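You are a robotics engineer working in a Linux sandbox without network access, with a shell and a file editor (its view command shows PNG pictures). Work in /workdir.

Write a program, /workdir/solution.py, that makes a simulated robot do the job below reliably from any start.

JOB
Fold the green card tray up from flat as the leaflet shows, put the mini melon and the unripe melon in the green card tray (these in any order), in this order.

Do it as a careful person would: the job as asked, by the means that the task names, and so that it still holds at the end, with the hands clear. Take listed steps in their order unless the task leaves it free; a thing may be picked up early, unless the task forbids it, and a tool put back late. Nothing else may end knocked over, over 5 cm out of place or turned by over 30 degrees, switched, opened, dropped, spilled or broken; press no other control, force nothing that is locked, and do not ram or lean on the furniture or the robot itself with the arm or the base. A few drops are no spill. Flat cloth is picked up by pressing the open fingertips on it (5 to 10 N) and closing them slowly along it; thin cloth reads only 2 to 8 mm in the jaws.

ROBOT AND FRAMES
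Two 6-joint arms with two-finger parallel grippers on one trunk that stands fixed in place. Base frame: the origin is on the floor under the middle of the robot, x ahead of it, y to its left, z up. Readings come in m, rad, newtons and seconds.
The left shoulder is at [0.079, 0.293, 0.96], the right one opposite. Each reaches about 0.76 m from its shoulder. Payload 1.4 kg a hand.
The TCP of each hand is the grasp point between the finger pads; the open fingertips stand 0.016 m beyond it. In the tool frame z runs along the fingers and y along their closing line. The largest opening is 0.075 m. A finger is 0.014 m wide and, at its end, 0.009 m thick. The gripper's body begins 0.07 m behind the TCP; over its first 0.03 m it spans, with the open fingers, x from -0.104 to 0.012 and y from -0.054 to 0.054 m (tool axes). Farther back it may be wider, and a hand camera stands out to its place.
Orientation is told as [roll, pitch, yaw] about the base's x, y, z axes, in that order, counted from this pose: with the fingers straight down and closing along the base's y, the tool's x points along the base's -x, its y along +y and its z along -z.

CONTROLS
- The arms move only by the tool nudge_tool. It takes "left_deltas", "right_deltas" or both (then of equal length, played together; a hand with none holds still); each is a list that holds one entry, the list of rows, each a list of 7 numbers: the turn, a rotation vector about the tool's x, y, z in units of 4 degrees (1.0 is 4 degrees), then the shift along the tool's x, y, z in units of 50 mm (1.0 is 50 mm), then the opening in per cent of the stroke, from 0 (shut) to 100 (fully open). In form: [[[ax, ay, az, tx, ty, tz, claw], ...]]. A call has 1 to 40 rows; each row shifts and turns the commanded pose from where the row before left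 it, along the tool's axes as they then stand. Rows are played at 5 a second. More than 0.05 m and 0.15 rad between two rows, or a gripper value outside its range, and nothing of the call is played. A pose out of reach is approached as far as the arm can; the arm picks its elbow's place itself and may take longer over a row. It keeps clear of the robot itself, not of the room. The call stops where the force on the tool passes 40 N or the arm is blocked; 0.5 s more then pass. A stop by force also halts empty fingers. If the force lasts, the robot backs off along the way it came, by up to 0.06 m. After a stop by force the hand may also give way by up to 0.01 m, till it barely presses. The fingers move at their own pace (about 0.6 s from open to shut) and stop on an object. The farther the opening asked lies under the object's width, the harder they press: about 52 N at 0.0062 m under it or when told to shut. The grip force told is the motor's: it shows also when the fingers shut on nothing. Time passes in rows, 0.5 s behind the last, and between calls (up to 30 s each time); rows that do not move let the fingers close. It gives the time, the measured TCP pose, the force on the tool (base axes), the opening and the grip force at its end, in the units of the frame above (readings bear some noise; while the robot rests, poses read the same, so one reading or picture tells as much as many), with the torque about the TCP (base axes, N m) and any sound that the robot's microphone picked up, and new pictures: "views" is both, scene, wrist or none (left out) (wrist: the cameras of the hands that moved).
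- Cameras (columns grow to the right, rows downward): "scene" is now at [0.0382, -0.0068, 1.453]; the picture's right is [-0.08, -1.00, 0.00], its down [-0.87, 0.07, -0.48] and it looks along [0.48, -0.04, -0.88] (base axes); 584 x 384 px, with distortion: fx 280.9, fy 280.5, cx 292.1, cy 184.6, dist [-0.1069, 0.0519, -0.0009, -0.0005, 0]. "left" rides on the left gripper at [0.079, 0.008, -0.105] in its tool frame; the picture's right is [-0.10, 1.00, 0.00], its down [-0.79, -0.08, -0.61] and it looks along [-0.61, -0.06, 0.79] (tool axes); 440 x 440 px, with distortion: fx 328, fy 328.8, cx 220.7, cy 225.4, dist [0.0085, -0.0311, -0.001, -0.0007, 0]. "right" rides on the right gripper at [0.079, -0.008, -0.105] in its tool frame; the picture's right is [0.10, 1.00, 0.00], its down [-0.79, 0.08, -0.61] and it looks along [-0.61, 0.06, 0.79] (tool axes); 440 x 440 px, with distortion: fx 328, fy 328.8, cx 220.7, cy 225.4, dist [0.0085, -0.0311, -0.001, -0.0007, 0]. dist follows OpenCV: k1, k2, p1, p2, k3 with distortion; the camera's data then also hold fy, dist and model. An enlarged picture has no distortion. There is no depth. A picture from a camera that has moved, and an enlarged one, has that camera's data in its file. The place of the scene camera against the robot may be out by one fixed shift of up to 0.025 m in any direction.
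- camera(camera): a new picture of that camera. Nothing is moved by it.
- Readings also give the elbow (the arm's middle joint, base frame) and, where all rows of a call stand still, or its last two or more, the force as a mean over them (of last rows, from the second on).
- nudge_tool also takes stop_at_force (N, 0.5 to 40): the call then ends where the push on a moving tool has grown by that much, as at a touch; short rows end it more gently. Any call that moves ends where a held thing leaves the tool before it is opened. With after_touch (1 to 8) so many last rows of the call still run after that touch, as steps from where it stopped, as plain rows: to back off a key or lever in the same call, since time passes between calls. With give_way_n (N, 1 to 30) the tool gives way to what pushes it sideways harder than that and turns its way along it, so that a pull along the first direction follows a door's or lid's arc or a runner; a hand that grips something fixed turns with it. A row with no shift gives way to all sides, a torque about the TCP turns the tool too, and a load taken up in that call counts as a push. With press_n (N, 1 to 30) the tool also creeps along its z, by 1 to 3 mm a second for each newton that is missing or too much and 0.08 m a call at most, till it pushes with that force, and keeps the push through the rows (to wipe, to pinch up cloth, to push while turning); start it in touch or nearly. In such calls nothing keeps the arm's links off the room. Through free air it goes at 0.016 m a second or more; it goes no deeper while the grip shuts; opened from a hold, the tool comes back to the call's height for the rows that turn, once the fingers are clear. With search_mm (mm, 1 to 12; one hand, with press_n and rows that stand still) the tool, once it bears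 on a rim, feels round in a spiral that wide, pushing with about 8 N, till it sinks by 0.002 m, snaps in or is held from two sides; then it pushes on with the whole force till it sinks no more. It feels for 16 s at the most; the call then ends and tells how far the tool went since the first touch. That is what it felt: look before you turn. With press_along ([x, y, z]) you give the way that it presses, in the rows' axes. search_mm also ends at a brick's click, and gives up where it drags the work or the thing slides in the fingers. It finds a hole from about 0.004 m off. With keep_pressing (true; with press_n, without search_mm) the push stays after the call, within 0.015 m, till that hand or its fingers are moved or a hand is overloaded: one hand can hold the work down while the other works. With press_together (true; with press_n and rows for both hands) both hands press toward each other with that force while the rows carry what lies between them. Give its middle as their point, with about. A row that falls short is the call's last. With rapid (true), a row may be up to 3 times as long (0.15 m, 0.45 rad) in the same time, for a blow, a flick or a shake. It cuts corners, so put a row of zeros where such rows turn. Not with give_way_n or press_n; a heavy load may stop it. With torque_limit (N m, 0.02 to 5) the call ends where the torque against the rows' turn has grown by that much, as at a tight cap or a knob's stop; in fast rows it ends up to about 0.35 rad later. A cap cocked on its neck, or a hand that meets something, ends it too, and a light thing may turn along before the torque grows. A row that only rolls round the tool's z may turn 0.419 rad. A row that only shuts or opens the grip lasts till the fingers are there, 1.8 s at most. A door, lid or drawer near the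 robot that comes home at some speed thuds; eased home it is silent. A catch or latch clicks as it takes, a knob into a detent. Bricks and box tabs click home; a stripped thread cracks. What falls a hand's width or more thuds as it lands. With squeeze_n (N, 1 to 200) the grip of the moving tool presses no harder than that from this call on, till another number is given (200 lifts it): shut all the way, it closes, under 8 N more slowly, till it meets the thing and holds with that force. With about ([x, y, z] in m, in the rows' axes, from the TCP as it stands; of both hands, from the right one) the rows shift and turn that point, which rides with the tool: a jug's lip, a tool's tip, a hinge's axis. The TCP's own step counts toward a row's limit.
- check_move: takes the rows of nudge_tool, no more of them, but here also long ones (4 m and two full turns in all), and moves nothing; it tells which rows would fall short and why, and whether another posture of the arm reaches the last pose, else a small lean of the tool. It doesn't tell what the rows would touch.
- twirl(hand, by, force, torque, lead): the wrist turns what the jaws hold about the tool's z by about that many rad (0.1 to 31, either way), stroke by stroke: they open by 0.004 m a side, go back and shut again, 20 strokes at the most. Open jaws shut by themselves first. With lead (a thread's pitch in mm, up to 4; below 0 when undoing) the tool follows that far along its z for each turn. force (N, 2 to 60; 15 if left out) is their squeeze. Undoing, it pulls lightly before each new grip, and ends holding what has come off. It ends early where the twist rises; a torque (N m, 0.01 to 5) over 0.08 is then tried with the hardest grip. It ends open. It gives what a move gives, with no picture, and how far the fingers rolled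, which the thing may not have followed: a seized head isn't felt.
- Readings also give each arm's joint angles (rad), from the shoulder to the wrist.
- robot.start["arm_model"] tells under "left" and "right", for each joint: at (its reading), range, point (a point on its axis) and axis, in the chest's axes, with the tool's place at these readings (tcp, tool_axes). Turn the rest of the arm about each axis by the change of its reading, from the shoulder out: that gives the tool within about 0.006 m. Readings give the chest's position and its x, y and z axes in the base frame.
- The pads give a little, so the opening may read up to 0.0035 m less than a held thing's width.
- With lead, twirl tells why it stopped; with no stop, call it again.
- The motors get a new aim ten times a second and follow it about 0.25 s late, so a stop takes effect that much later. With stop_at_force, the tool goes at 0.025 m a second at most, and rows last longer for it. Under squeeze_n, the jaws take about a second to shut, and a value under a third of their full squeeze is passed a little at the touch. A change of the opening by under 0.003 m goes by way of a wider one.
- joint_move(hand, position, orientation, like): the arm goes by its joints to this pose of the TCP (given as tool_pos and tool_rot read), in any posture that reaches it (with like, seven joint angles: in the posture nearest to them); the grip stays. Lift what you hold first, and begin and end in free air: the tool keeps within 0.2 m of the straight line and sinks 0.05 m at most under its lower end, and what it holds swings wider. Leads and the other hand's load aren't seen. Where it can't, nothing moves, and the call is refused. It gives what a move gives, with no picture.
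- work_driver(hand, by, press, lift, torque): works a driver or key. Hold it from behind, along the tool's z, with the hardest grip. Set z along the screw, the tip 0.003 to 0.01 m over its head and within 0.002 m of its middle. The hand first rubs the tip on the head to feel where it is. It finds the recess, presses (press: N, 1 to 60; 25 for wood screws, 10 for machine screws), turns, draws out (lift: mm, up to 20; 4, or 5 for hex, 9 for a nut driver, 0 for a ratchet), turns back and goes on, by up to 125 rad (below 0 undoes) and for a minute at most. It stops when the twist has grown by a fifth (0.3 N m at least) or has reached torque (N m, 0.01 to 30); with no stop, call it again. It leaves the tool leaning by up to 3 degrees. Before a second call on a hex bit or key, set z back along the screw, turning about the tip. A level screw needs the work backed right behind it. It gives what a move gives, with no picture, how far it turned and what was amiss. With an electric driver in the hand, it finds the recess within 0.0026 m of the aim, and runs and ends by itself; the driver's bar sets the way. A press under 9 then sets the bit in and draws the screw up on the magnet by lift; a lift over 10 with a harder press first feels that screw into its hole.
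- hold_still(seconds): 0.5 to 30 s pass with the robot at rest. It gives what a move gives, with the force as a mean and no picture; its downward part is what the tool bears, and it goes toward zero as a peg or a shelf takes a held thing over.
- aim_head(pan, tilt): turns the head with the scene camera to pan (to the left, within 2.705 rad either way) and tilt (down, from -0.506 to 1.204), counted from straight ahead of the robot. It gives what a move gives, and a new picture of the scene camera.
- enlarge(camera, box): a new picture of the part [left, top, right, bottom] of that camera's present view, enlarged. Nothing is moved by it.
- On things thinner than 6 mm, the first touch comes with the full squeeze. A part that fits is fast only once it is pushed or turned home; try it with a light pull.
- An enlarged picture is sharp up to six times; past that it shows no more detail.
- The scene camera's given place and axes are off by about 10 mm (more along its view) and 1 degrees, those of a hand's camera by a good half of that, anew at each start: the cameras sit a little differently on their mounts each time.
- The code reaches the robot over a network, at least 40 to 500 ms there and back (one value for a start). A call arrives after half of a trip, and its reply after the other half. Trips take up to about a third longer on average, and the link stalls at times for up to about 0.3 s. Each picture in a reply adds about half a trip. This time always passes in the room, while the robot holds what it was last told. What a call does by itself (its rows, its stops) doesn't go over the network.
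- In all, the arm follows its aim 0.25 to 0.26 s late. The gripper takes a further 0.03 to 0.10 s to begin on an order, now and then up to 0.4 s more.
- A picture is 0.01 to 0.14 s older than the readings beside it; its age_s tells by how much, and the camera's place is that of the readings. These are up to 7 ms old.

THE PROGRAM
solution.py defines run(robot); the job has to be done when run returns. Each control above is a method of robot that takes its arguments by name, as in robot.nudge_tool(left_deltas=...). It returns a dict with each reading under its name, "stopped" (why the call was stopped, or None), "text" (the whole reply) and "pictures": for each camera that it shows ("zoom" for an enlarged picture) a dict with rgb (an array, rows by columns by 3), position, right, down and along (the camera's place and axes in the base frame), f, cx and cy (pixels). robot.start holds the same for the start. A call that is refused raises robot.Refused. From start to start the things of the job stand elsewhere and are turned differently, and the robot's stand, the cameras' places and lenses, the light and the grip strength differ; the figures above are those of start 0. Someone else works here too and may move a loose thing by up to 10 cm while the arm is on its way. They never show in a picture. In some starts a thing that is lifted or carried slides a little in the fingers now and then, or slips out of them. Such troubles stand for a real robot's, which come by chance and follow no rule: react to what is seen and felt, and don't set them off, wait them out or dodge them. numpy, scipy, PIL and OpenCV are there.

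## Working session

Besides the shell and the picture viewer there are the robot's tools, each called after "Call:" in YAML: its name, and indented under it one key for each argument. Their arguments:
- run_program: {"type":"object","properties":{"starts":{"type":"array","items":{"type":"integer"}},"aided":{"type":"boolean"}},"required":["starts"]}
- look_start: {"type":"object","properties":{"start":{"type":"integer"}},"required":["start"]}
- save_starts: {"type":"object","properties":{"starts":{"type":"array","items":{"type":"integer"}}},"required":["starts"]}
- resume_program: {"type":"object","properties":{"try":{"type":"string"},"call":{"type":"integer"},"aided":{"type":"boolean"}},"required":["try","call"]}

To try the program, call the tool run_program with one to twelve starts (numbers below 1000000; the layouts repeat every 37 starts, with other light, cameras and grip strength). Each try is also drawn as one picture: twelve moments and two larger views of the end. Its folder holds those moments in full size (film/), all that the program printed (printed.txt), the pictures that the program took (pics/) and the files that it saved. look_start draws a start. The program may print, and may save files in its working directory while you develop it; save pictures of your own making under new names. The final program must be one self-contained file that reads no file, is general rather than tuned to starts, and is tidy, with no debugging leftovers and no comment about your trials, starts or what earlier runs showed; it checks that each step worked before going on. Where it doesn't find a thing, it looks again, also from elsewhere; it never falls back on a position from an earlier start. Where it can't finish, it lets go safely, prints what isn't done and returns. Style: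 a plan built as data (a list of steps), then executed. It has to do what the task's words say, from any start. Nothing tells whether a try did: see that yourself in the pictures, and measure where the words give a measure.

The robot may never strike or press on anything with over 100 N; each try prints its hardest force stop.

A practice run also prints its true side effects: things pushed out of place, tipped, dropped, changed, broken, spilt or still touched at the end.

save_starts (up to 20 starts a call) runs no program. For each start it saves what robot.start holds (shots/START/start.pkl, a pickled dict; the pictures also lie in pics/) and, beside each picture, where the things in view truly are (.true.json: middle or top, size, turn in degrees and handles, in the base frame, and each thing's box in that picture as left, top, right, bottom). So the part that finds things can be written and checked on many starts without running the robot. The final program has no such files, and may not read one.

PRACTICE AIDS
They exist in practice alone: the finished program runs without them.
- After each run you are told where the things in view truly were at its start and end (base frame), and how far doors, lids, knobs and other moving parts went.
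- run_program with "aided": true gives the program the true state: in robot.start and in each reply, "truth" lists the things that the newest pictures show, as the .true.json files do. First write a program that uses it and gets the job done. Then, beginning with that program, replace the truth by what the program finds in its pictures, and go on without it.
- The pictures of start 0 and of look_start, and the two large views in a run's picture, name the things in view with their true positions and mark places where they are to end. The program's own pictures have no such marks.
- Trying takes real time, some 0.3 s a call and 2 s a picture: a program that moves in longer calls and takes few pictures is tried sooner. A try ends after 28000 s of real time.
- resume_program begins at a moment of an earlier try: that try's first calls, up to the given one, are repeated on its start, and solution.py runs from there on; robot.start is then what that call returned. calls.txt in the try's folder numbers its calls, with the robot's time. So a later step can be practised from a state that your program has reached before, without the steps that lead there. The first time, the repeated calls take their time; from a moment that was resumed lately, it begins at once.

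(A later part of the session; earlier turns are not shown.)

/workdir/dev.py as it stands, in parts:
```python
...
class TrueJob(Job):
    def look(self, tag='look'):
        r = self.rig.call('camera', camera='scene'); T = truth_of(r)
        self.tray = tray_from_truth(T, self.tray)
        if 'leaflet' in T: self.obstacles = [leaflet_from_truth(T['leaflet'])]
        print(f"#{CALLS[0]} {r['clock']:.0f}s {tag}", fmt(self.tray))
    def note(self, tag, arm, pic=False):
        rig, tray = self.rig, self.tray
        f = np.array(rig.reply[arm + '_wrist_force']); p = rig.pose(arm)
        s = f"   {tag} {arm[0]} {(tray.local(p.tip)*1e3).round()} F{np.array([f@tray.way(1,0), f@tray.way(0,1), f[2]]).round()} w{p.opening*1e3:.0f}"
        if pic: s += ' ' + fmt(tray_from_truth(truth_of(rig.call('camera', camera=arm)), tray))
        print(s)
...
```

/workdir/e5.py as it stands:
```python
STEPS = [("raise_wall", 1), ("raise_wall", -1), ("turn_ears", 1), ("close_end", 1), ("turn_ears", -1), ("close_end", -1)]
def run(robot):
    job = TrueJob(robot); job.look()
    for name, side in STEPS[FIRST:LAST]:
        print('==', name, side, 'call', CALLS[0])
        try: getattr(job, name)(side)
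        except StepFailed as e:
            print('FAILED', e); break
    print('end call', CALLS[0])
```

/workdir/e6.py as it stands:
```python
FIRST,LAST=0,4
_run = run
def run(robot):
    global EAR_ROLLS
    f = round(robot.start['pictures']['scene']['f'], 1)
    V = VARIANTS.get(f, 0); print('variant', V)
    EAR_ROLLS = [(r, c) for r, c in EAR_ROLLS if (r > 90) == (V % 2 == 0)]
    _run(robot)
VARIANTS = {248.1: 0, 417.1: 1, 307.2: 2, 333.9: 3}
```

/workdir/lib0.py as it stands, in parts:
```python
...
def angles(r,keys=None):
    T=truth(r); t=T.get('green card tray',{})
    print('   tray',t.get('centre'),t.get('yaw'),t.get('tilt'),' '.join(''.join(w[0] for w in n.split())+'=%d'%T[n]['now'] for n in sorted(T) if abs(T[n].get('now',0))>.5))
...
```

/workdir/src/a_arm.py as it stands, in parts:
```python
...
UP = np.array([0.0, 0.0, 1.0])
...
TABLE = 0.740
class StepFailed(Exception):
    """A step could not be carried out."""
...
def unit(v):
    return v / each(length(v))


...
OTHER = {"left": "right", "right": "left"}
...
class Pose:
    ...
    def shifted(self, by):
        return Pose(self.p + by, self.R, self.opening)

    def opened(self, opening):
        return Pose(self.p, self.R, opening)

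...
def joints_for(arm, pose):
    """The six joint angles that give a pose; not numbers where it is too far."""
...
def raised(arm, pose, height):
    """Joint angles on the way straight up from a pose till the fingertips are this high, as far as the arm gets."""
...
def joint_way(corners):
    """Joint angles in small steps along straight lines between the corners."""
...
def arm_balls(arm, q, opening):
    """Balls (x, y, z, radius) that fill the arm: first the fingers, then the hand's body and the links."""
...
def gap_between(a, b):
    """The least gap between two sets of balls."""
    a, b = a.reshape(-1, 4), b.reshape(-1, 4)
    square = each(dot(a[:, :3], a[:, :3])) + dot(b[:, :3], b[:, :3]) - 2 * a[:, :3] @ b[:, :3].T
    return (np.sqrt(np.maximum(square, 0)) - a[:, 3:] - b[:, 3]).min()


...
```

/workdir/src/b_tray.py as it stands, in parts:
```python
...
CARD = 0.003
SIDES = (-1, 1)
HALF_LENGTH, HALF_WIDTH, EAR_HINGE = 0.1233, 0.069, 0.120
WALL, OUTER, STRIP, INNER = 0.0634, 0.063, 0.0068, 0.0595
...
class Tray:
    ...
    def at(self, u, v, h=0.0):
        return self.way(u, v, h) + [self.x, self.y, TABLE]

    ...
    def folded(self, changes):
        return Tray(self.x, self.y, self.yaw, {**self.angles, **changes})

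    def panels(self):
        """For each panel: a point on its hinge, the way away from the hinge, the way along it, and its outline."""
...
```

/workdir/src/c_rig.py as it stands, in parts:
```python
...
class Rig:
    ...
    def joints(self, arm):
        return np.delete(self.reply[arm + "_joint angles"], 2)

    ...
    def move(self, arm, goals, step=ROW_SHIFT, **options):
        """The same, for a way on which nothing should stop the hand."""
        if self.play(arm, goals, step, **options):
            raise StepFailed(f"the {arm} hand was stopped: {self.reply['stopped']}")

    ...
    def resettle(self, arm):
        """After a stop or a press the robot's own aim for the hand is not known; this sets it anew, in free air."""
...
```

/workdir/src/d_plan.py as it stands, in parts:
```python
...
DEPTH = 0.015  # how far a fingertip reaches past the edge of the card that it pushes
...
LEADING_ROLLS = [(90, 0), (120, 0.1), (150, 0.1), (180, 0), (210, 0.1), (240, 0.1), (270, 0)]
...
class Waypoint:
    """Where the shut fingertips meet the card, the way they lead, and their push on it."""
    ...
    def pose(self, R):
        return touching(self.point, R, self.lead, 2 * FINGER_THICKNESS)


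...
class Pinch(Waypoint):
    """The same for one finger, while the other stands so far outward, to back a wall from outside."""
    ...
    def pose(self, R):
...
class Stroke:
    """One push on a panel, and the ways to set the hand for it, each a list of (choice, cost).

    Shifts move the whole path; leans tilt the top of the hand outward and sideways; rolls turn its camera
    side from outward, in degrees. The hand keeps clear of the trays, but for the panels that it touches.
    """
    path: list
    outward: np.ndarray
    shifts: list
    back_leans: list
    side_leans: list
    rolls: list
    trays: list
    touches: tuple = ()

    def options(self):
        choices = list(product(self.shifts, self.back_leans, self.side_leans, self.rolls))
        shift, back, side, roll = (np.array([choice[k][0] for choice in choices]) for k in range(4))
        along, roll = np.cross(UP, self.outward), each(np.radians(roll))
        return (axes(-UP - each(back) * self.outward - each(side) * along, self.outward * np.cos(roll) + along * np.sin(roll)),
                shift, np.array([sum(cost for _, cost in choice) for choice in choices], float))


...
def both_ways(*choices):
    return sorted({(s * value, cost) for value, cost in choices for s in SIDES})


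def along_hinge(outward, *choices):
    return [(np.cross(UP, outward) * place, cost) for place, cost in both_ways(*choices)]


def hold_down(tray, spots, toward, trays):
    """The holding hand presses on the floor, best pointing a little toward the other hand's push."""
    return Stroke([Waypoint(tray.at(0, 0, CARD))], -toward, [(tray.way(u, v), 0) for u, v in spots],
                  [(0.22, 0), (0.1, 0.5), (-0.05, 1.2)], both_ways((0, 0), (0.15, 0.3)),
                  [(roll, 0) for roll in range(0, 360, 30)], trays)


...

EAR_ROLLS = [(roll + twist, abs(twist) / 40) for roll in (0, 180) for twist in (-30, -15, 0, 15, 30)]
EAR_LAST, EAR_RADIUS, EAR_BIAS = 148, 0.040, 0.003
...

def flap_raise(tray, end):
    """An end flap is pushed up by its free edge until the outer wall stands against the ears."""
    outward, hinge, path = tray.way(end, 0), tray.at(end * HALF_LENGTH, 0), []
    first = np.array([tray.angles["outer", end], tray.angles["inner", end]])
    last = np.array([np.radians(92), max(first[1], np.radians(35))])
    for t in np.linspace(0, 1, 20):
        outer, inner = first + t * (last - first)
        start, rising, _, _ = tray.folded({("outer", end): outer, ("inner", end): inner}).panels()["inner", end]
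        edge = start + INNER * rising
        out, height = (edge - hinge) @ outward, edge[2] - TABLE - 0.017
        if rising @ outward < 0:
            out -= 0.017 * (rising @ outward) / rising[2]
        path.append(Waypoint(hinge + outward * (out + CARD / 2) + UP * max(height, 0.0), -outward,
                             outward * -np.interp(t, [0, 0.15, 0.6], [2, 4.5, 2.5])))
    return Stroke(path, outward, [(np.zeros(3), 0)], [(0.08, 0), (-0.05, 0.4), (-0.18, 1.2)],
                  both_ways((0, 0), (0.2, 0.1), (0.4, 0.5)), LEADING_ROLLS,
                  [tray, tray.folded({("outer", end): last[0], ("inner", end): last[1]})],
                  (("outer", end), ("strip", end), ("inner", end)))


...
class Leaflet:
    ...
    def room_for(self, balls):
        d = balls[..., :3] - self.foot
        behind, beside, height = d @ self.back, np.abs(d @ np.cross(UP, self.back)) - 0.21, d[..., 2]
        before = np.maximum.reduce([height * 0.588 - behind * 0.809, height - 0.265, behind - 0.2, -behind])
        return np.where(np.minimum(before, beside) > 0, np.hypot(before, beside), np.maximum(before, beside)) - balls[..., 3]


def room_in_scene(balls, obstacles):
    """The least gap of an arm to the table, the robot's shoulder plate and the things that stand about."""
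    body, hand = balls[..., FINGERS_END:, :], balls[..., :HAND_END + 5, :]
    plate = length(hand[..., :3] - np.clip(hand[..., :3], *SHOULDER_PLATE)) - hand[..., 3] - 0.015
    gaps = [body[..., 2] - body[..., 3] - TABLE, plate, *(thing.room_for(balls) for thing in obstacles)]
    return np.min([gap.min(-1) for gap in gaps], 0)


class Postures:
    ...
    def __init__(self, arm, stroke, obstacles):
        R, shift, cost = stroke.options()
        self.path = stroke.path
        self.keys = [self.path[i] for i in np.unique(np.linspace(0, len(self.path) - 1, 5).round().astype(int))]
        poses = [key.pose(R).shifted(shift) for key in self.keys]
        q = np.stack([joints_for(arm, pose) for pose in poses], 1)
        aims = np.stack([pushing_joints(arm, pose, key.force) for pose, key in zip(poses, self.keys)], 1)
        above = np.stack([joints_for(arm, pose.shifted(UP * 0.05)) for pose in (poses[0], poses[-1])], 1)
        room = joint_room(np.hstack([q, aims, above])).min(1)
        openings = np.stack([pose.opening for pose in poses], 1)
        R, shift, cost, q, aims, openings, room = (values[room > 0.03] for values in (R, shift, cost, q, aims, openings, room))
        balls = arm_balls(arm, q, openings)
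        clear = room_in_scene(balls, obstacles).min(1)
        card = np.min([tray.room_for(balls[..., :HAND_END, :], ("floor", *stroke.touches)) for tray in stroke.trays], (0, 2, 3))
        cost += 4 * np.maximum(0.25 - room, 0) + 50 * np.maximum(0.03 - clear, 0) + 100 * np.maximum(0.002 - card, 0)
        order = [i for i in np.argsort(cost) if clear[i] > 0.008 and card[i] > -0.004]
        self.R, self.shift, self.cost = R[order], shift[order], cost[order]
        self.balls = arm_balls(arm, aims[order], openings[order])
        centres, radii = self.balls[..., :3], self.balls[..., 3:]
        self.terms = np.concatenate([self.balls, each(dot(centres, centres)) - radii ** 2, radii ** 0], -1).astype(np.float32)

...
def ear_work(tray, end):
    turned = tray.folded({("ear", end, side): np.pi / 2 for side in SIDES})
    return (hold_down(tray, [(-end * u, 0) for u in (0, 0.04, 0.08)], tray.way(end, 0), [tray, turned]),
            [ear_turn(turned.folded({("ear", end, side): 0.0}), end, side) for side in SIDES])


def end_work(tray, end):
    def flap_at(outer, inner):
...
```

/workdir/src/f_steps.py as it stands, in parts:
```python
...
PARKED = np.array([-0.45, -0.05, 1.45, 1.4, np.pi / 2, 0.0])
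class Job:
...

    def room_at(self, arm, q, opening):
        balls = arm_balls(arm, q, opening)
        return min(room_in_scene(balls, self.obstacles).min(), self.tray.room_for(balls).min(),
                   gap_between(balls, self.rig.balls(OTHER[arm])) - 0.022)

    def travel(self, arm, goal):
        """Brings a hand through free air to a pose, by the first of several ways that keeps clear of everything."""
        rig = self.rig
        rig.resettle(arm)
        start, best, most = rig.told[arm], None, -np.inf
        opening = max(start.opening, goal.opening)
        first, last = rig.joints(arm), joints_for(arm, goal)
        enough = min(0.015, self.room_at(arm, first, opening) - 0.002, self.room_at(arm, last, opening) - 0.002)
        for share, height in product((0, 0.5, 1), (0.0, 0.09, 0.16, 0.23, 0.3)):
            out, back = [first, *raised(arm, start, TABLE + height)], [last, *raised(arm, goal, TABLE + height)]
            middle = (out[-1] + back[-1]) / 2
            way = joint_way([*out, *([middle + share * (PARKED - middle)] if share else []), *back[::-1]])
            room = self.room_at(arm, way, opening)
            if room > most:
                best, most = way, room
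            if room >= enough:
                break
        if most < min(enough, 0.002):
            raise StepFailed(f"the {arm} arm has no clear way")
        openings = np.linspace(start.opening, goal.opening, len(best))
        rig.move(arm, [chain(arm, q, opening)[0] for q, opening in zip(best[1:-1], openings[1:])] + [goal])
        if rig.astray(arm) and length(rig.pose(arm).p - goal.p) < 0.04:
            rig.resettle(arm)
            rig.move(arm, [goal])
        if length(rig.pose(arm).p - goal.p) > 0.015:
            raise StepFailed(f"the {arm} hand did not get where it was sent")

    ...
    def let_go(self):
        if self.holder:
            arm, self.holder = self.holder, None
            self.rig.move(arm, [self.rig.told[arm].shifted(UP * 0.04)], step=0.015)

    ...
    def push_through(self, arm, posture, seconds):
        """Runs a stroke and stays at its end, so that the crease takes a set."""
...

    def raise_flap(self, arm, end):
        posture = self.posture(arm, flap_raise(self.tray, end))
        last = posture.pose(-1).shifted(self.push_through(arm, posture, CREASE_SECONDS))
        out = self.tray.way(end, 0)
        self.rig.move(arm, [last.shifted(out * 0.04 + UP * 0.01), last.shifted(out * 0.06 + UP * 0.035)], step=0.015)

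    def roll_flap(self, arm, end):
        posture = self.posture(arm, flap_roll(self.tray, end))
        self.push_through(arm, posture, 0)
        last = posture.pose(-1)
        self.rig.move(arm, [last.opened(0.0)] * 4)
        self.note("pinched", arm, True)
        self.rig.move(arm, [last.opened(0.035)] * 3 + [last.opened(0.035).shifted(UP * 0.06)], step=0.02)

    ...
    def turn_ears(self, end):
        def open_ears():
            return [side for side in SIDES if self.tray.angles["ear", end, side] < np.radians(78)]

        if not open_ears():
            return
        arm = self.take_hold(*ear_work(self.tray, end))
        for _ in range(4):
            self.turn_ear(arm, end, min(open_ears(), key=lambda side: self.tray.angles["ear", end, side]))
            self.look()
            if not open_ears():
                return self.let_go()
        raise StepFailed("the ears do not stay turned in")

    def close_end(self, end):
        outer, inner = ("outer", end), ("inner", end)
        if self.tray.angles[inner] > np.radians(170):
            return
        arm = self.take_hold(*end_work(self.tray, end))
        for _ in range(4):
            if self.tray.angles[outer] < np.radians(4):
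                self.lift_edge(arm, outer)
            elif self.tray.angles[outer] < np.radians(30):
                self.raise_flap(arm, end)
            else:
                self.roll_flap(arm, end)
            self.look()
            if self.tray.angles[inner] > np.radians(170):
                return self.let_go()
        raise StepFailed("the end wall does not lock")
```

```bash
cd /workdir; for n in 58 95 132 169; do echo "--- $n"; grep -v "touch\|at edge\|hold " runs/041_start$n/trace.txt | cut -c1-190; done
```

```text
--- 58
variant 0
#1 0s look (0.410,0.066,-60) W0,0 
== raise_wall 1 call 1
   posture l at [ 40. 132.   0.] z(0.25,0.10) x179
   lifted l [ 43. 118.  40.] F[-0.  9. -2.] w0 (0.410,0.066,-60) W0,37 
#16 33s look (0.410,0.066,-60) W0,14 
   posture l at [-70. 131.   1.] z(0.20,-0.08) x-149
   pushed l [-69.  35.  26.] F[-0.  4. 20.] w0 (0.410,0.066,-60) W0,144 [-1 E0,-18 O0 I0(t-0)] [+1 E0,-18 O0 I0(t-0)]
#25 55s look (0.411,0.066,-59) W0,87 [-1 E0,-15 O0 I0(t-0)] [+1 E0,-15 O0 I0(t-0)]
== raise_wall -1 call 26
   posture r at [   0. -132.    0.] z(-0.13,-0.10) x179
   lifted r [   3. -110.   49.] F[  1. -11.   2.] w0 (0.412,0.066,-59) W50,86 [-1 E0,-15 O0 I0(t-0)] [+1 E0,-15 O0 I0(t-0)]
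#40 85s look (0.412,0.066,-59) W21,86 [-1 E0,-15 O0 I0(t-0)] [+1 E0,-15 O0 I0(t-0)]
   posture r at [  70. -129.    9.] z(-0.37,0.07) x-178
   pushed r [ 70. -33.  28.] F[ 6. -5. 20.] w0 (0.412,0.066,-59) W144,86 [-1 E-19,-15 O0 I0(t-0)] [+1 E-17,-15 O0 I1(t1)]
#49 106s look (0.412,0.066,-59) W86,85 [-1 E-10,-15 O0 I0(t-0)] [+1 E-4,-15 O0 I1(t1)]
== turn_ears 1 call 50
   posture r at [158.  84.  48.] z(0.00,0.32) x180
   pushed r [117.  65.  48.] F[ 9. -5.  1.] w32 (0.412,0.066,-59) W86,85 [-1 E-10,-14 O0 I0(t-0)] [+1 E-4,95 O0 I1(t1)]
#61 139s look (0.413,0.066,-59) W86,81 [-1 E-10,-14 O0 I0(t-0)] [+1 E-4,55 O0 I1(t1)]
   posture r at [160. -77.  48.] z(0.00,0.00) x180
   pushed r [139. -64.  51.] F[17.  0. 13.] w25 (0.413,0.066,-59) W102,81 [-1 E-10,-14 O1 I0(t-0)] [+1 E22,55 O-4 I3(t3)]
#67 157s look (0.416,0.066,-58) W86,81 [-1 E-10,-14 O1 I0(t-0)] [+1 E8,55 O0 I1(t1)]
   posture r at [160. -68.  49.] z(0.00,0.00) x180
   pushed r [ 97. -55.  48.] F[ 1.  4. -0.] w26 (0.416,0.066,-58) W88,81 [-1 E-10,-14 O1 I0(t-0)] [+1 E138,55 O0 I1(t1)]
#73 174s look (0.416,0.066,-58) W84,81 [-1 E-10,-14 O1 I0(t-0)] [+1 E82,55 O0 I1(t1)]
   posture r at [144.  45.  53.] z(0.00,0.32) x180
   pushed r [116.  65.  48.] F[ 8. -6.  2.] w33 (0.416,0.065,-58) W84,82 [-1 E-10,-14 O1 I0(t-0)] [+1 E82,96 O0 I1(t1)]
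#79 193s look (0.417,0.065,-57) W84,80 [-1 E-10,-14 O1 I0(t-0)] [+1 E82,56 O0 I1(t1)]
FAILED the ears do not stay turned in
end call 79
--- 95
variant 1
#1 0s look (0.410,0.066,-60) W0,0 
== raise_wall 1 call 1
   posture l at [ 40. 132.   0.] z(0.25,0.10) x179
   lifted l [ 43. 119.  39.] F[ 0.  8. -2.] w0 (0.410,0.066,-60) W0,36 
#16 35s look (0.410,0.066,-60) W0,13 
   posture l at [-70. 131.   1.] z(0.20,-0.08) x-149
   pushed l [-69.  34.  26.] F[ 1.  3. 20.] w0 (0.410,0.066,-60) W0,145 [-1 E0,-20 O0 I0(t-0)] [+1 E0,-20 O0 I0(t-0)]
#25 57s look (0.411,0.066,-59) W0,88 [-1 E0,-17 O0 I0(t-0)] [+1 E0,-17 O0 I0(t-0)]
== raise_wall -1 call 26
   posture r at [   0. -132.    0.] z(-0.13,-0.10) x179
   lifted r [   3. -111.   48.] F[  1. -12.   1.] w0 (0.413,0.066,-59) W48,85 [-1 E0,-17 O0 I0(t-0)] [+1 E0,-17 O0 I0(t-0)]
#40 89s look (0.413,0.066,-59) W20,85 [-1 E0,-17 O0 I0(t-0)] [+1 E0,-17 O0 I0(t-0)]
   posture r at [  70. -129.    8.] z(-0.37,0.07) x-178
   pushed r [ 69. -32.  28.] F[ 5. -4. 20.] w0 (0.413,0.066,-58) W144,85 [-1 E-20,-17 O0 I0(t-0)] [+1 E-17,-17 O0 I1(t1)]
#49 111s look (0.413,0.066,-58) W86,85 [-1 E-10,-17 O0 I0(t-0)] [+1 E-4,-17 O0 I1(t1)]
== turn_ears 1 call 50
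   posture r at [158.  86.  47.] z(-0.31,0.31) x6
   pushed r [96. 66. 53.] F[ 1. -5.  2.] w32 (0.414,0.066,-58) W86,87 [-1 E-10,-17 O0 I0(t-0)] [+1 E-4,134 O0 I1(t1)]
#61 149s look (0.414,0.066,-59) W86,85 [-1 E-10,-17 O0 I0(t-0)] [+1 E-4,80 O0 I1(t1)]
   posture r at [160. -77.  48.] z(-0.17,-0.00) x-0
   pushed r [128. -69.  56.] F[11.  2.  6.] w25 (0.414,0.066,-58) W103,85 [-1 E-10,-17 O1 I0(t-0)] [+1 E16,80 O-2 I2(t2)]
#67 168s look (0.414,0.066,-58) W86,85 [-1 E-10,-17 O1 I0(t-0)] [+1 E3,80 O0 I1(t1)]
   posture r at [160. -72.  49.] z(-0.17,0.00) x0
   pushed r [ 97. -54.  49.] F[ 0.  4. -0.] w26 (0.415,0.066,-58) W92,85 [-1 E-10,-17 O1 I0(t-0)] [+1 E142,80 O0 I1(t1)]
#73 186s look (0.415,0.066,-58) W82,85 [-1 E-10,-17 O1 I0(t-0)] [+1 E84,80 O0 I1(t1)]
== close_end 1 call 74
   posture r at [253.  -0.   0.] z(0.10,0.25) x-89
   lifted r [228.   2.  81.] F[ 4. -1. -1.] w0 (0.415,0.066,-58) W80,85 [-1 E-10,-17 O0 I0(t-0)] [+1 E84,80 O24 I25(t13)]
#87 219s look (0.416,0.066,-58) W79,85 [-1 E-10,-17 O0 I0(t-0)] [+1 E84,80 O5 I-2(t-1)]
   posture r at [254.   0.   0.] z(-0.08,0.20) x-150
   pushed r [ 99.  -1. 102.] F[1. 7. 3.] w0 (0.416,0.066,-58) W79,82 [-1 E-10,-17 O0 I0(t-0)] [+1 E85,86 O72 I69(t55)]
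#96 243s look (0.416,0.066,-58) W79,82 [-1 E-10,-17 O0 I0(t-0)] [+1 E84,80 O39 I32(t31)]
   posture r at [197.   0.  86.] z(0.00,0.32) x-90
   pushed r [114.   1.  47.] F[-0. -3. 24.] w14 (0.416,0.066,-58) W81,82 [-1 E-10,-17 O0 I0(t-0)] [+1 E90,90 O90 I161(t45)]
   pinched r [117.   1.  46.] F[-3. -1. 23.] w8 (0.416,0.066,-58) W82,83 [-1 E-10,-17 O0 I0(t-0)] [+1 E90,90 O90 I176(t53)]
#103 259s look (0.417,0.066,-58) W82,83 [-1 E-10,-17 O0 I0(t-0)] [+1 E84,82 O51 I101(t33)]
   posture r at [124.  -0.  79.] z(0.00,0.17) x-90
   pushed r [106.  -7.  53.] F[ 1. -4. 33.] w22 (0.417,0.065,-58) W85,82 [-1 E-10,-17 O0 I0(t-0)] [+1 E118,103 O92 I106(t-12)]
   pinched r [107.  -7.  53.] F[ 2.  0. 32.] w20 (0.417,0.065,-58) W86,82 [-1 E-10,-17 O0 I0(t-0)] [+1 E113,100 O92 I109(t-12)]
#110 278s look (0.417,0.065,-58) W87,82 [-1 E-10,-17 O0 I0(t-0)] [+1 E87,85 O68 I93(t11)]
FAILED the end wall does not lock
end call 110
--- 132
variant 2
#1 0s look (0.410,0.066,-60) W0,0 
== raise_wall 1 call 1
   posture l at [ 40. 132.   0.] z(0.25,0.10) x179
   lifted l [ 43. 118.  40.] F[-2.  8. -1.] w0 (0.410,0.066,-60) W0,38 
#16 33s look (0.410,0.066,-60) W0,14 
   posture l at [-70. 131.   1.] z(0.20,-0.08) x-149
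   pushed l [-71.  34.  26.] F[ 1.  5. 21.] w0 (0.410,0.066,-60) W0,145 [-1 E0,-20 O0 I0(t-0)] [+1 E0,-20 O0 I0(t-0)]
#25 55s look (0.410,0.066,-59) W0,88 [-1 E0,-16 O0 I0(t-0)] [+1 E0,-16 O0 I0(t-0)]
== raise_wall -1 call 26
   posture r at [   0. -132.    0.] z(-0.13,-0.10) x179
   lifted r [   3. -109.   49.] F[  1. -11.   0.] w0 (0.412,0.066,-59) W49,84 [-1 E0,-16 O0 I0(t-0)] [+1 E0,-16 O0 I0(t-0)]
#40 85s look (0.412,0.066,-59) W20,84 [-1 E0,-16 O0 I0(t-0)] [+1 E0,-16 O0 I0(t-0)]
   posture r at [  70. -129.    8.] z(-0.37,0.07) x-178
   pushed r [ 70. -32.  28.] F[ 4. -4. 19.] w0 (0.412,0.066,-59) W144,84 [-1 E-19,-16 O0 I0(t-0)] [+1 E-17,-16 O0 I1(t1)]
#49 106s look (0.412,0.066,-59) W86,84 [-1 E-10,-16 O0 I0(t-0)] [+1 E-4,-16 O0 I1(t1)]
== turn_ears 1 call 50
   posture r at [158.  86.  47.] z(0.00,0.32) x180
   pushed r [116.  64.  48.] F[ 9. -6.  2.] w32 (0.412,0.066,-59) W86,83 [-1 E-10,-16 O0 I0(t-0)] [+1 E-4,96 O0 I1(t1)]
#61 139s look (0.413,0.066,-59) W86,80 [-1 E-10,-16 O0 I0(t-0)] [+1 E-4,56 O0 I1(t1)]
   posture r at [160. -77.  48.] z(0.00,0.00) x180
   pushed r [105. -73.  45.] F[ 4.  2. -0.] w25 (0.414,0.066,-58) W108,80 [-1 E-10,-16 O2 I0(t-0)] [+1 E14,55 O-3 I3(t2)]
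#67 157s look (0.418,0.066,-56) W86,80 [-1 E-10,-16 O0 I0(t-0)] [+1 E3,55 O0 I1(t1)]
   posture r at [160. -72.  49.] z(0.00,0.00) x180
   pushed r [140. -66.  49.] F[18. -1. 13.] w25 (0.419,0.066,-56) W94,80 [-1 E-10,-16 O0 I0(t-0)] [+1 E30,55 O0 I2(t2)]
#73 175s look (0.420,0.067,-56) W86,80 [-1 E-10,-16 O0 I0(t-0)] [+1 E15,55 O0 I1(t1)]
   posture r at [159. -64.  49.] z(0.00,0.00) x180
   pushed r [ 95. -55.  46.] F[ 3.  4. -1.] w26 (0.420,0.066,-56) W88,80 [-1 E-10,-16 O0 I0(t-0)] [+1 E141,55 O0 I1(t1)]
#79 192s look (0.421,0.066,-56) W84,80 [-1 E-10,-16 O0 I0(t-0)] [+1 E84,55 O0 I1(t1)]
FAILED the ears do not stay turned in
end call 79
--- 169
variant 3
#1 0s look (0.410,0.066,-60) W0,0 
== raise_wall 1 call 1
   posture l at [ 40. 132.   0.] z(0.25,0.10) x179
   lifted l [ 42. 117.  41.] F[ 5. 12. -1.] w0 (0.410,0.066,-60) W0,39 
#16 37s look (0.410,0.066,-60) W0,15 
   posture l at [-70. 131.   2.] z(0.20,-0.08) x-149
   pushed l [-70.  35.  26.] F[ 1.  4. 21.] w0 (0.410,0.066,-60) W0,145 [-1 E0,-23 O0 I0(t-0)] [+1 E0,-23 O0 I0(t-0)]
#25 61s look (0.411,0.066,-59) W0,88 [-1 E0,-19 O0 I0(t-0)] [+1 E0,-19 O0 I0(t-0)]
== raise_wall -1 call 26
FAILED the left hand did not get where it was sent
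end call 31
```

```bash
cd /workdir
python3 - <<'E'
p='src/d_plan.py'; s=open(p).read()
s=s.replace("    touches: tuple = ()\n","    touches: tuple = ()\n    margin: float = 0.002\n")
s=s.replace("[(roll, 0) for roll in range(0, 360, 30)], trays)","[(roll, 0) for roll in range(0, 360, 30)], trays, margin=0.016)")
s=s.replace("np.maximum(0.002 - card, 0)","np.maximum(stroke.margin - card, 0)").replace("card[i] > -0.004]","card[i] > stroke.margin - 0.006]")
a=s.index('EAR_ROLLS ='); b=s.index('def flap_raise')
s=s[:a]+'''EAR_PINCH = True
EAR_BIAS = 0.003


def ear_turn(tray, end, side):
    """One finger takes an ear round its hinge, nearly onto the long wall; the other keeps that wall upright.

    It begins low and far from the hinge, or the wall would tip inward and dig the ear into the flap.
    """
    crease, wall, outward, path = ("ear", end, side), ("wall", side), tray.way(0, side), []
    first = tray.angles[crease]
    for a in np.linspace(first, np.radians(152 if EAR_PINCH else 168), 22):
        backed, radius, height = (np.interp(np.degrees(a), *table) for table in
                                  [([112, 138], [0, 1]), ([20, 90], [0.05, 0.04]), ([20, 90], [0.032, 0.047])])
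        backed *= EAR_PINCH
        hinge, away, rising, _ = tray.folded({crease: a, wall: tray.angles[wall] + backed * (np.pi / 2 - tray.angles[wall])}).panels()[crease]
        lead = unit(np.cross(UP, away) * -end * side)
        point = hinge + away * radius + rising * height - lead * CARD / 2
        span = (hinge + rising * WALL - point) @ outward + CARD / 2 + (1 - backed) * 0.018
        force = lead * np.interp(a - first, [0, 0.4], [0, 3]) * (1 - backed)
        path.append(Pinch(point - outward * backed * EAR_BIAS, lead, force, outward, span, True) if EAR_PINCH else Waypoint(point, lead, force))
    rolls = [(180 + twist, abs(twist) / 40) for twist in (-30, -15, 0, 15, 30)]
    return Stroke(path, tray.way(end, 0), [(np.zeros(3), 0)], both_ways((0, 0), (0.17, 0.1), (0.34, 0.4)),
                  both_ways((0, 0), (0.17, 0.3), (0.34, 1.0)), rolls, [tray], (crease, wall))


def wall_nudge(tray, side):
    """A long wall that has sagged is pushed upright, till its ears touch the floor."""
    outward, hinge = tray.way(0, side), tray.at(0, side * HALF_WIDTH, CARD / 2)
    path = [Waypoint(hinge + (WALL - DEPTH) * UP * np.sin(a) + outward * (WALL * np.cos(a) + CARD / 2), -outward, -outward * push)
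            for a, push in np.linspace((tray.angles["wall", side], 0), (np.radians(95), 3), 5)]
    return Stroke(path, outward, along_hinge(outward, (0.03, 0), (0.065, 0), (0.1, 0)), both_ways((0, 0), (0.17, 0.1), (0.34, 0.4)),
                  both_ways((0, 0), (0.2, 0.1), (0.4, 0.5)), LEADING_ROLLS, [tray], (("wall", side), ("ear", -1, side), ("ear", 1, side)))


'''+s[b:]
s=s.replace("""end, side) for side in SIDES])

""","""end, side) for side in SIDES]
            + [wall_nudge(turned, side) for side in SIDES])

""",1)
open(p,'w').write(s)

p='src/f_steps.py'; s=open(p).read()
a=s.index('    def room_at'); b=s.index('        openings = np.linspace(start.opening')
s=s[:a]+'''    def room_at(self, arm, q, opening):
        balls = arm_balls(arm, q, opening)
        return min(room_in_scene(balls, self.obstacles).min(), gap_between(balls, self.rig.balls(OTHER[arm])) - 0.022)

    def travel(self, arm, goal):
        """Brings a hand through free air to a pose, by the first of several ways that keeps clear of everything."""
        rig = self.rig
        rig.resettle(arm)
        start, best, most = rig.told[arm], None, -np.inf
        opening = max(start.opening, goal.opening)
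        first, last = rig.joints(arm), joints_for(arm, goal)
        enough = min(0.015, self.room_at(arm, first, opening) - 0.002, self.room_at(arm, last, opening) - 0.002)
        for share, height in product((0, 0.5, 1), (0.0, 0.1, 0.16, 0.23, 0.3)):
            out, back = [first, *raised(arm, start, TABLE + height)], [last, *raised(arm, goal, TABLE + height)]
            middle = (out[-1] + back[-1]) / 2
            across = [out[-1], *([middle + share * (PARKED - middle)] if share else []), back[-1]]
            way = joint_way([*out[:-1], *across, *back[-2::-1]])
            room = min(self.room_at(arm, way, opening),
                       self.tray.room_for(arm_balls(arm, joint_way(across), opening)).min() - 0.01)
            if room > most:
                best, most = way, room
            if room >= enough:
                break
        if most < min(enough, 0.002):
            raise StepFailed(f"the {arm} arm has no clear way")
'''+s[b:]
s=s.replace('''    def raise_flap(self''','''    def nudge_wall(self, arm, side):
        posture = self.posture(arm, wall_nudge(self.tray, side))
        self.push_through(arm, posture, 0)
        clear = posture.pose(0).shifted(self.tray.way(0, side) * 0.014)
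        self.rig.move(arm, [clear, clear.shifted(UP * 0.04)], step=0.012)

    def raise_flap(self''')
s=s.replace('''            if not open_ears():
                return self.let_go()
''','''            if not open_ears():
                for side in SIDES:
                    self.nudge_wall(arm, side)
                    self.look()
                return self.let_go()
''')
s=s.replace('''        self.rig.move(arm, [last.opened(0.0)] * 4)
        self.note("pinched", arm, True)
        self.rig.move(arm, [last.opened(0.035)] * 3 + [last.opened(0.035).shifted(UP * 0.06)], step=0.02)''','''        for force in (8, 20):
            self.rig.move(arm, [last.opened(0.0)] * 2, squeeze_n=force)
            self.note("pinched", arm, True)
        self.rig.move(arm, [last.opened(0.035)] * 3 + [last.opened(0.035).shifted(UP * 0.09)], step=0.02, squeeze_n=200)''')
s=s.replace('''                self.roll_flap(arm, end)
''','''                self.roll_flap(arm, end)
                self.look()
                return self.let_go()
''')
open(p,'w').write(s)
p='e6.py'; s=open(p).read()
s=s.replace("global EAR_ROLLS","global EAR_PINCH").replace("EAR_ROLLS = [(r, c) for r, c in EAR_ROLLS if (r > 90) == (V % 2 == 0)]","EAR_PINCH = V % 2 == 0")
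open(p,'w').write(s)
E
./mk.sh dev.py e5.py e6.py; python3 mock.py 58 | grep -v "touch\|at edge"; python3 mock.py 95 | tail -2; rm -f log.pkl
```

```text
variant 0
#1 0s look (0.410,0.066,-60) W0,0 
== raise_wall 1 call 1
   hold r [ 45. -25.   3.] F[0. 0. 0.] w0
   posture l at [ 40. 132.   0.] z(0.25,0.10) x179
#14 28s look (0.410,0.066,-60) W0,24 
   posture l at [-70. 128.  12.] z(0.20,-0.08) x-149
   pushed l [-76.  27.  17.] F[0. 0. 0.] w0 (0.410,0.066,-60) W0,24 
#20 47s look (0.410,0.066,-60) W0,85 
== raise_wall -1 call 21
   hold l [-45.  25.   4.] F[0. 0. 0.] w0
   posture r at [  40. -132.    0.] z(-0.25,-0.10) x179
#33 76s look (0.410,0.066,-60) W24,85 
   posture r at [ 100. -128.   12.] z(-0.37,0.07) x-178
   pushed r [106. -31.  15.] F[0. 0. 0.] w0 (0.410,0.066,-60) W24,85 
#39 94s look (0.410,0.066,-60) W85,85 
== turn_ears 1 call 40
   hold l [-80.   0.   4.] F[0. 0. 0.] w0
   posture r at [170. -73.  33.] z(-0.32,0.00) x180
   pushed r [ 89. -56.  51.] F[0. 0. 0.] w23 (0.410,0.066,-60) W85,85 
#51 129s look (0.410,0.066,-60) W85,85 [+1 E87,0 O0 I0(t0)]
   posture r at [170.  73.  33.] z(0.00,0.32) x180
   pushed r [89. 58. 47.] F[0. 0. 0.] w30 (0.410,0.066,-60) W85,85 [+1 E87,0 O0 I0(t0)]
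#57 149s look (0.410,0.066,-60) W85,85 [+1 E87,87 O0 I0(t0)]
   posture r at [100. -76.  50.] z(-0.20,0.00) x180
   pushed r [101. -62.  53.] F[0. 0. 0.] w0 (0.410,0.066,-60) W85,85 [+1 E87,87 O0 I0(t0)]
#62 156s look (0.410,0.066,-60) W85,85 [+1 E87,87 O0 I0(t0)]
   posture r at [65. 76. 50.] z(-0.19,0.32) x-177
   pushed r [64. 63. 49.] F[0. 0. 0.] w0 (0.410,0.066,-60) W85,85 [+1 E87,87 O0 I0(t0)]
#67 164s look (0.410,0.066,-60) W85,85 [+1 E87,87 O0 I0(t0)]
== close_end 1 call 68
   hold l [-80.   0.   3.] F[0. 0. 0.] w0
   posture r at [253.  -0.   0.] z(0.10,0.13) x-89
#81 196s look (0.410,0.066,-60) W85,85 [+1 E87,87 O12 I10(t0)]
   posture r at [248.   0.  22.] z(-0.08,0.20) x-91
   pushed r [ 99.  -0. 104.] F[0. 0. 0.] w0 (0.410,0.066,-60) W85,85 [+1 E87,87 O12 I10(t0)]
#87 214s look (0.410,0.066,-60) W85,85 [+1 E87,87 O50 I20(t0)]
   posture r at [189.   0.  95.] z(0.00,0.17) x-90
   pushed r [120.  -0.  31.] F[0. 0. 0.] w10 (0.410,0.066,-60) W85,85 [+1 E87,87 O50 I20(t0)]
   pinched r [120.  -0.  31.] F[0. 0. 0.] w0 (0.410,0.066,-60) W85,85 [+1 E87,87 O50 I20(t0)]
   pinched r [120.  -0.  31.] F[0. 0. 0.] w0 (0.410,0.066,-60) W85,85 [+1 E87,87 O50 I20(t0)]
#96 228s look (0.410,0.066,-60) W85,85 [+1 E87,87 O90 I180(t0)]
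end call 97
mock clock 230 calls 97
end call 97
mock clock 228 calls 97
```

Call:
run_program:
  starts: [58,95]
  aided: true

```text
start 58: the program ran to its end; ended at 139 s after 64 calls; force stops 0; side effects: melon tray is still touched; picture: runs/042_start58/film.png
truly, at the start (base frame, m): green card tray middle [0.41, 0.066, 0.741], turned -60.0 degrees; mini melon middle [0.679, -0.071, 0.772], turned -18.0 degrees; green card tray inside top [0.413, 0.068, 0.743], turned -60.0 degrees; unripe melon middle [0.712, 0.023, 0.772], turned 162.0 degrees; green card tray left front ear middle [0.248, 0.146, 0.741], turned to 0.0 degrees (shut 90.0, open 0.0); green card tray left outer wall middle [0.331, 0.2, 0.741], turned to 0.0 degrees (shut 90.0, open 0.0); green card tray left wall top middle [0.314, 0.23, 0.741], turned to 0.0 degrees (shut 90.0, open 0.0); green card tray left inner wall middle [0.297, 0.259, 0.741], turned to 0.0 degrees (shut 90.0, open 0.0); green card tray front wall middle [0.323, 0.015, 0.741], turned to 0.0 degrees (shut 90.0, open 0.0); green card tray left back ear middle [0.419, 0.246, 0.741], turned to 0.0 degrees (shut 90.0, open 0.0); green card tray back wall middle [0.497, 0.116, 0.741], turned to 0.0 degrees (shut 90.0, open 0.0); leaflet middle [0.526, 0.331, 0.873], turned -36.0 degrees; green card tray right front ear middle [0.4, -0.115, 0.741], turned to 0.0 degrees (shut 90.0, open 0.0); green card tray right outer wall middle [0.488, -0.068, 0.741], turned to 0.0 degrees (shut 90.0, open 0.0); green card tray right back ear middle [0.571, -0.015, 0.741], turned to 0.0 degrees (shut 90.0, open 0.0); green card tray right wall top middle [0.505, -0.098, 0.741], turned to 0.0 degrees (shut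 90.0, open 0.0)
truly, at the end (base frame, m): green card tray middle [0.425, 0.07, 0.741], turned -54.0 degrees; mini melon middle [0.679, -0.07, 0.772], turned -18.0 degrees; green card tray inside top [0.428, 0.073, 0.743], turned -54.0 degrees; unripe melon middle [0.712, 0.023, 0.772], turned 162.0 degrees; green card tray left outer wall middle [0.333, 0.196, 0.742], turned to 0.0 degrees (shut 90.0, open 0.0); green card tray left back ear middle [0.401, 0.239, 0.771], turned to -19.3 degrees (shut 90.0, open 0.0); green card tray left front ear middle [0.276, 0.149, 0.771], turned to -0.7 degrees (shut 90.0, open 0.0); green card tray left wall top middle [0.312, 0.224, 0.742], turned to -0.0 degrees (shut 90.0, open 0.0); green card tray back wall middle [0.481, 0.112, 0.773], turned to 87.6 degrees (shut 90.0, open 0.0); green card tray front wall middle [0.366, 0.027, 0.773], turned to 82.4 degrees (shut 90.0, open 0.0); green card tray left inner wall middle [0.292, 0.251, 0.742], turned to -0.0 degrees (shut 90.0, open 0.0); green card tray right outer wall middle [0.516, -0.055, 0.742], turned to 0.0 degrees (shut 90.0, open 0.0); leaflet middle [0.526, 0.331, 0.873], turned -36.0 degrees; green card tray right back ear middle [0.578, -0.002, 0.771], turned to -19.2 degrees (shut 90.0, open 0.0); green card tray right front ear middle [0.456, -0.094, 0.772], turned to 1.3 degrees (shut 90.0, open 0.0); green card tray right wall top middle [0.537, -0.083, 0.742], turned to 0.7 degrees (shut 90.0, open 0.0)
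truly, parts that move: green card tray left front ear turns from 90 (shut) to 0 (open) degrees: 0 at the start, -9.7 to 0 on the way, -0.7 at the end; green card tray left outer wall turns from 90 (shut) to 0 (open) degrees: 0 at the start, 0 to 0 on the way, 0 at the end; green card tray left wall top turns from 90 (shut) to 0 (open) degrees: 0 at the start, 0 to 0 on the way, -0 at the end; green card tray left inner wall turns from 90 (shut) to 0 (open) degrees: 0 at the start, 0 to 0 on the way, -0 at the end; green card tray front wall turns from 90 (shut) to 0 (open) degrees: 0 at the start, 0 to 139.5 on the way, 82.4 at the end; green card tray left back ear turns from 90 (shut) to 0 (open) degrees: 0 at the start, -40.8 to 0 on the way, -19.3 at the end; green card tray back wall turns from 90 (shut) to 0 (open) degrees: 0 at the start, 0 to 150.1 on the way, 87.6 at the end; green card tray right front ear turns from 90 (shut) to 0 (open) degrees: 0 at the start, -4.4 to 1.3 on the way, 1.3 at the end

start 95: the program ran to its end; ended at 148 s after 64 calls; force stops 0; side effects: melon tray is still touched; picture: runs/042_start95/film.png
truly, at the start (base frame, m): green card tray middle [0.41, 0.066, 0.741], turned -60.0 degrees; mini melon middle [0.679, -0.071, 0.772], turned -18.0 degrees; green card tray inside top [0.413, 0.068, 0.743], turned -60.0 degrees; unripe melon middle [0.712, 0.023, 0.772], turned 162.0 degrees; green card tray left front ear middle [0.248, 0.146, 0.741], turned to 0.0 degrees (shut 90.0, open 0.0); green card tray left outer wall middle [0.331, 0.2, 0.741], turned to 0.0 degrees (shut 90.0, open 0.0); green card tray left wall top middle [0.314, 0.23, 0.741], turned to 0.0 degrees (shut 90.0, open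 0.0); green card tray front wall middle [0.323, 0.015, 0.741], turned to 0.0 degrees (shut 90.0, open 0.0); green card tray left inner wall middle [0.297, 0.259, 0.741], turned to 0.0 degrees (shut 90.0, open 0.0); green card tray left back ear middle [0.419, 0.246, 0.741], turned to 0.0 degrees (shut 90.0, open 0.0); green card tray back wall middle [0.497, 0.116, 0.741], turned to 0.0 degrees (shut 90.0, open 0.0); leaflet middle [0.526, 0.331, 0.873], turned -36.0 degrees; green card tray right front ear middle [0.4, -0.115, 0.741], turned to 0.0 degrees (shut 90.0, open 0.0); green card tray right outer wall middle [0.488, -0.068, 0.741], turned to 0.0 degrees (shut 90.0, open 0.0); green card tray right back ear middle [0.571, -0.015, 0.741], turned to 0.0 degrees (shut 90.0, open 0.0); green card tray right wall top middle [0.505, -0.098, 0.741], turned to 0.0 degrees (shut 90.0, open 0.0)
truly, at the end (base frame, m): green card tray middle [0.426, 0.071, 0.741], turned -54.0 degrees; mini melon middle [0.68, -0.07, 0.772], turned -18.0 degrees; green card tray inside top [0.429, 0.073, 0.743], turned -54.0 degrees; unripe melon middle [0.713, 0.023, 0.772], turned 162.0 degrees; green card tray left outer wall middle [0.335, 0.196, 0.742], turned to 0.1 degrees (shut 90.0, open 0.0); green card tray left front ear middle [0.276, 0.147, 0.771], turned to -9.8 degrees (shut 90.0, open 0.0); green card tray left back ear middle [0.404, 0.239, 0.772], turned to -22.9 degrees (shut 90.0, open 0.0); green card tray left wall top middle [0.314, 0.224, 0.742], turned to -0.0 degrees (shut 90.0, open 0.0); green card tray back wall middle [0.482, 0.112, 0.773], turned to 89.1 degrees (shut 90.0, open 0.0); green card tray front wall middle [0.369, 0.029, 0.773], turned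 to 85.6 degrees (shut 90.0, open 0.0); green card tray left inner wall middle [0.294, 0.252, 0.742], turned to -0.0 degrees (shut 90.0, open 0.0); green card tray right outer wall middle [0.518, -0.054, 0.742], turned to 0.0 degrees (shut 90.0, open 0.0); leaflet middle [0.526, 0.331, 0.873], turned -36.0 degrees; green card tray right back ear middle [0.58, -0.001, 0.772], turned to -22.9 degrees (shut 90.0, open 0.0); green card tray right front ear middle [0.456, -0.094, 0.771], turned to -4.2 degrees (shut 90.0, open 0.0); green card tray right wall top middle [0.538, -0.082, 0.742], turned to 0.3 degrees (shut 90.0, open 0.0)
truly, parts that move: green card tray left front ear turns from 90 (shut) to 0 (open) degrees: 0 at the start, -23.1 to 0 on the way, -9.8 at the end; green card tray left outer wall turns from 90 (shut) to 0 (open) degrees: 0 at the start, 0 to 0.1 on the way, 0.1 at the end; green card tray left wall top turns from 90 (shut) to 0 (open) degrees: 0 at the start, 0 to 0 on the way, -0 at the end; green card tray front wall turns from 90 (shut) to 0 (open) degrees: 0 at the start, 0 to 144.7 on the way, 85.6 at the end; green card tray left inner wall turns from 90 (shut) to 0 (open) degrees: 0 at the start, 0 to 0 on the way, -0 at the end; green card tray left back ear turns from 90 (shut) to 0 (open) degrees: 0 at the start, -47.6 to 0 on the way, -22.9 at the end; green card tray back wall turns from 90 (shut) to 0 (open) degrees: 0 at the start, 0 to 151.9 on the way, 89.1 at the end; green card tray right front ear turns from 90 (shut) to 0 (open) degrees: 0 at the start, -18.4 to 0 on the way, -4.2 at the end
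```

```bash
cd /workdir; for d in $(ls -d runs/* | tail -2); do echo "--- $d"; grep -v "touch\|at edge\|hold " $d/trace.txt | cut -c1-190 | sed 's/\[-1 [^]]*\]//; s/(0.4[0-9,.-]*)//'; done
```

```text
--- runs/042_start58
variant 0
#1 0s look  W0,0 
== raise_wall 1 call 1
   posture l at [ 40. 132.   0.] z(0.25,0.10) x179
   lifted l [ 42. 117.  41.] F[ 2. 10. -2.] w0  W0,39 
#16 33s look  W0,14 
   posture l at [-70. 131.   1.] z(0.20,-0.08) x-149
   pushed l [-73.  33.  27.] F[ 0.  3. 21.] w0  W0,145  [+1 E0,-20 O0 I0(t-0)]
#25 56s look  W0,88  [+1 E0,-19 O0 I0(t-0)]
== raise_wall -1 call 26
   posture r at [  40. -132.    0.] z(-0.25,-0.10) x179
   lifted r [ 40. -74.  49.] F[-1. -2.  0.] w0  W2,88  [+1 E0,-19 O1 I0(t-0)]
#40 88s look  W2,88  [+1 E0,-19 O1 I0(t-0)]
   posture r at [  40. -132.    0.] z(-0.25,-0.10) x179
   lifted r [  46. -108.   45.] F[  0. -12.   0.] w0  W48,88  [+1 E0,-19 O1 I0(t-0)]
#49 100s look  W20,88  [+1 E0,-19 O0 I0(t-0)]
   posture r at [ 100. -129.    8.] z(-0.37,0.07) x-178
   pushed r [101. -35.  30.] F[ 6. -7. 21.] w0  W139,88  [+1 E-4,-19 O0 I1(t1)]
#58 122s look  W82,88  [+1 E1,-19 O0 I1(t1)]
== turn_ears 1 call 59
   posture r at [167.  88.  33.] z(0.31,0.31) x160
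FAILED the right arm has no clear way
end call 64
--- runs/042_start95
variant 1
#1 0s look  W0,0 
== raise_wall 1 call 1
   posture l at [ 40. 132.   0.] z(0.25,0.10) x179
   lifted l [ 44. 117.  41.] F[ 4. 12. -2.] w0  W0,39 
#16 35s look  W0,15 
   posture l at [-70. 131.   2.] z(0.20,-0.08) x-149
   pushed l [-71.  33.  26.] F[ 1.  4. 21.] w0  W0,145  [+1 E0,-22 O0 I0(t-0)]
#25 59s look  W0,90  [+1 E0,-23 O0 I0(t-0)]
== raise_wall -1 call 26
   posture r at [   0. -132.    0.] z(-0.25,-0.10) x179
   lifted r [ -1. -71.  53.] F[ 0. -4.  0.] w0  W0,89  [+1 E0,-23 O0 I0(t-0)]
#40 94s look  W0,89  [+1 E0,-23 O0 I0(t-0)]
   posture r at [  -0. -132.    0.] z(-0.25,-0.10) x179
   lifted r [   4. -109.   49.] F[  1. -11.   1.] w0  W49,89  [+1 E0,-23 O0 I0(t-0)]
#49 107s look  W20,89  [+1 E0,-23 O0 I0(t-0)]
   posture r at [  70. -129.    8.] z(-0.37,0.07) x-178
   pushed r [ 69. -31.  29.] F[ 5. -2. 17.] w0  W144,89  [+1 E-17,-23 O0 I0(t0)]
#58 130s look  W86,89  [+1 E-4,-23 O0 I0(t0)]
== turn_ears 1 call 59
FAILED the right arm finds no posture for its stroke
end call 64
```

```bash
cd /workdir; cat > top.py <<'E'
import pickle, json, sys, numpy as np, cv2
def project(pic,P):
    d=P-np.array(pic['position']); z=d@np.array(pic['along']); x=d@np.array(pic['right'])/z; y=d@np.array(pic['down'])/z
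    k1,k2,p1,p2,k3=pic.get('dist',[0]*5); r=x*x+y*y; s=1+k1*r+k2*r*r+k3*r**3
    u=pic['f']*(x*s+2*p1*x*y+p2*(r+2*x*x))+pic['cx']; v=pic.get('fy',pic['f'])*(y*s+p1*(r+2*y*y)+2*p2*x*y)+pic['cy']
    bad=(z<.02)|(r>2.2); return np.where(bad,-9,u),np.where(bad,-9,v)
def things(n): return {t['name'].replace('green card tray ',''):t for c in('scene','left','right') for t in json.load(open(f'shots/{n}/pics/000_{c}.true.json'))['things']}
if __name__=='__main__':
    S=0.0045; xs=np.arange(0.95,0.05,-S); ys=np.arange(0.65,-0.55,-S); X,Y=np.meshgrid(xs,ys,indexing='ij'); P=np.stack([X,Y,0*X+.74],-1)
    tiles=[]
    for n in range(37):
        st=pickle.load(open(f'shots/{n}/start.pkl','rb')); pic=st['pictures']['scene']; u,v=project(pic,P)
        im=cv2.remap(np.ascontiguousarray(pic['rgb'][...,::-1]),u.astype('f'),v.astype('f'),cv2.INTER_LINEAR); T=things(n)
        px=lambda x,y:(int((0.65-y)/S),int((0.95-x)/S))
        for y in(-.3,.3): cv2.circle(im,px(.06,y),int(.49/S),(255,255,255),1)
        L=T.get('leaflet')
        if L:
            a=np.radians(L['yaw']); e=np.array([np.cos(a),np.sin(a)]); b=np.array([-e[1],e[0]]); c=np.array(L['centre'][:2])
            cv2.polylines(im,[np.array([px(*(c+i*.21*e+j*.0965*b)) for i,j in((-1,-1),(1,-1),(1,1),(-1,1))])],True,(255,0,255),1)
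        cv2.putText(im,str(n),(3,14),0,.5,(0,255,255),1); tiles.append(im)
    tiles+=[tiles[0]*0]*3
    cv2.imwrite('v/a.png',np.vstack([np.hstack(tiles[i:i+7]) for i in range(0,35,7)]))
E
python3 top.py
```

```text
(no output)
```

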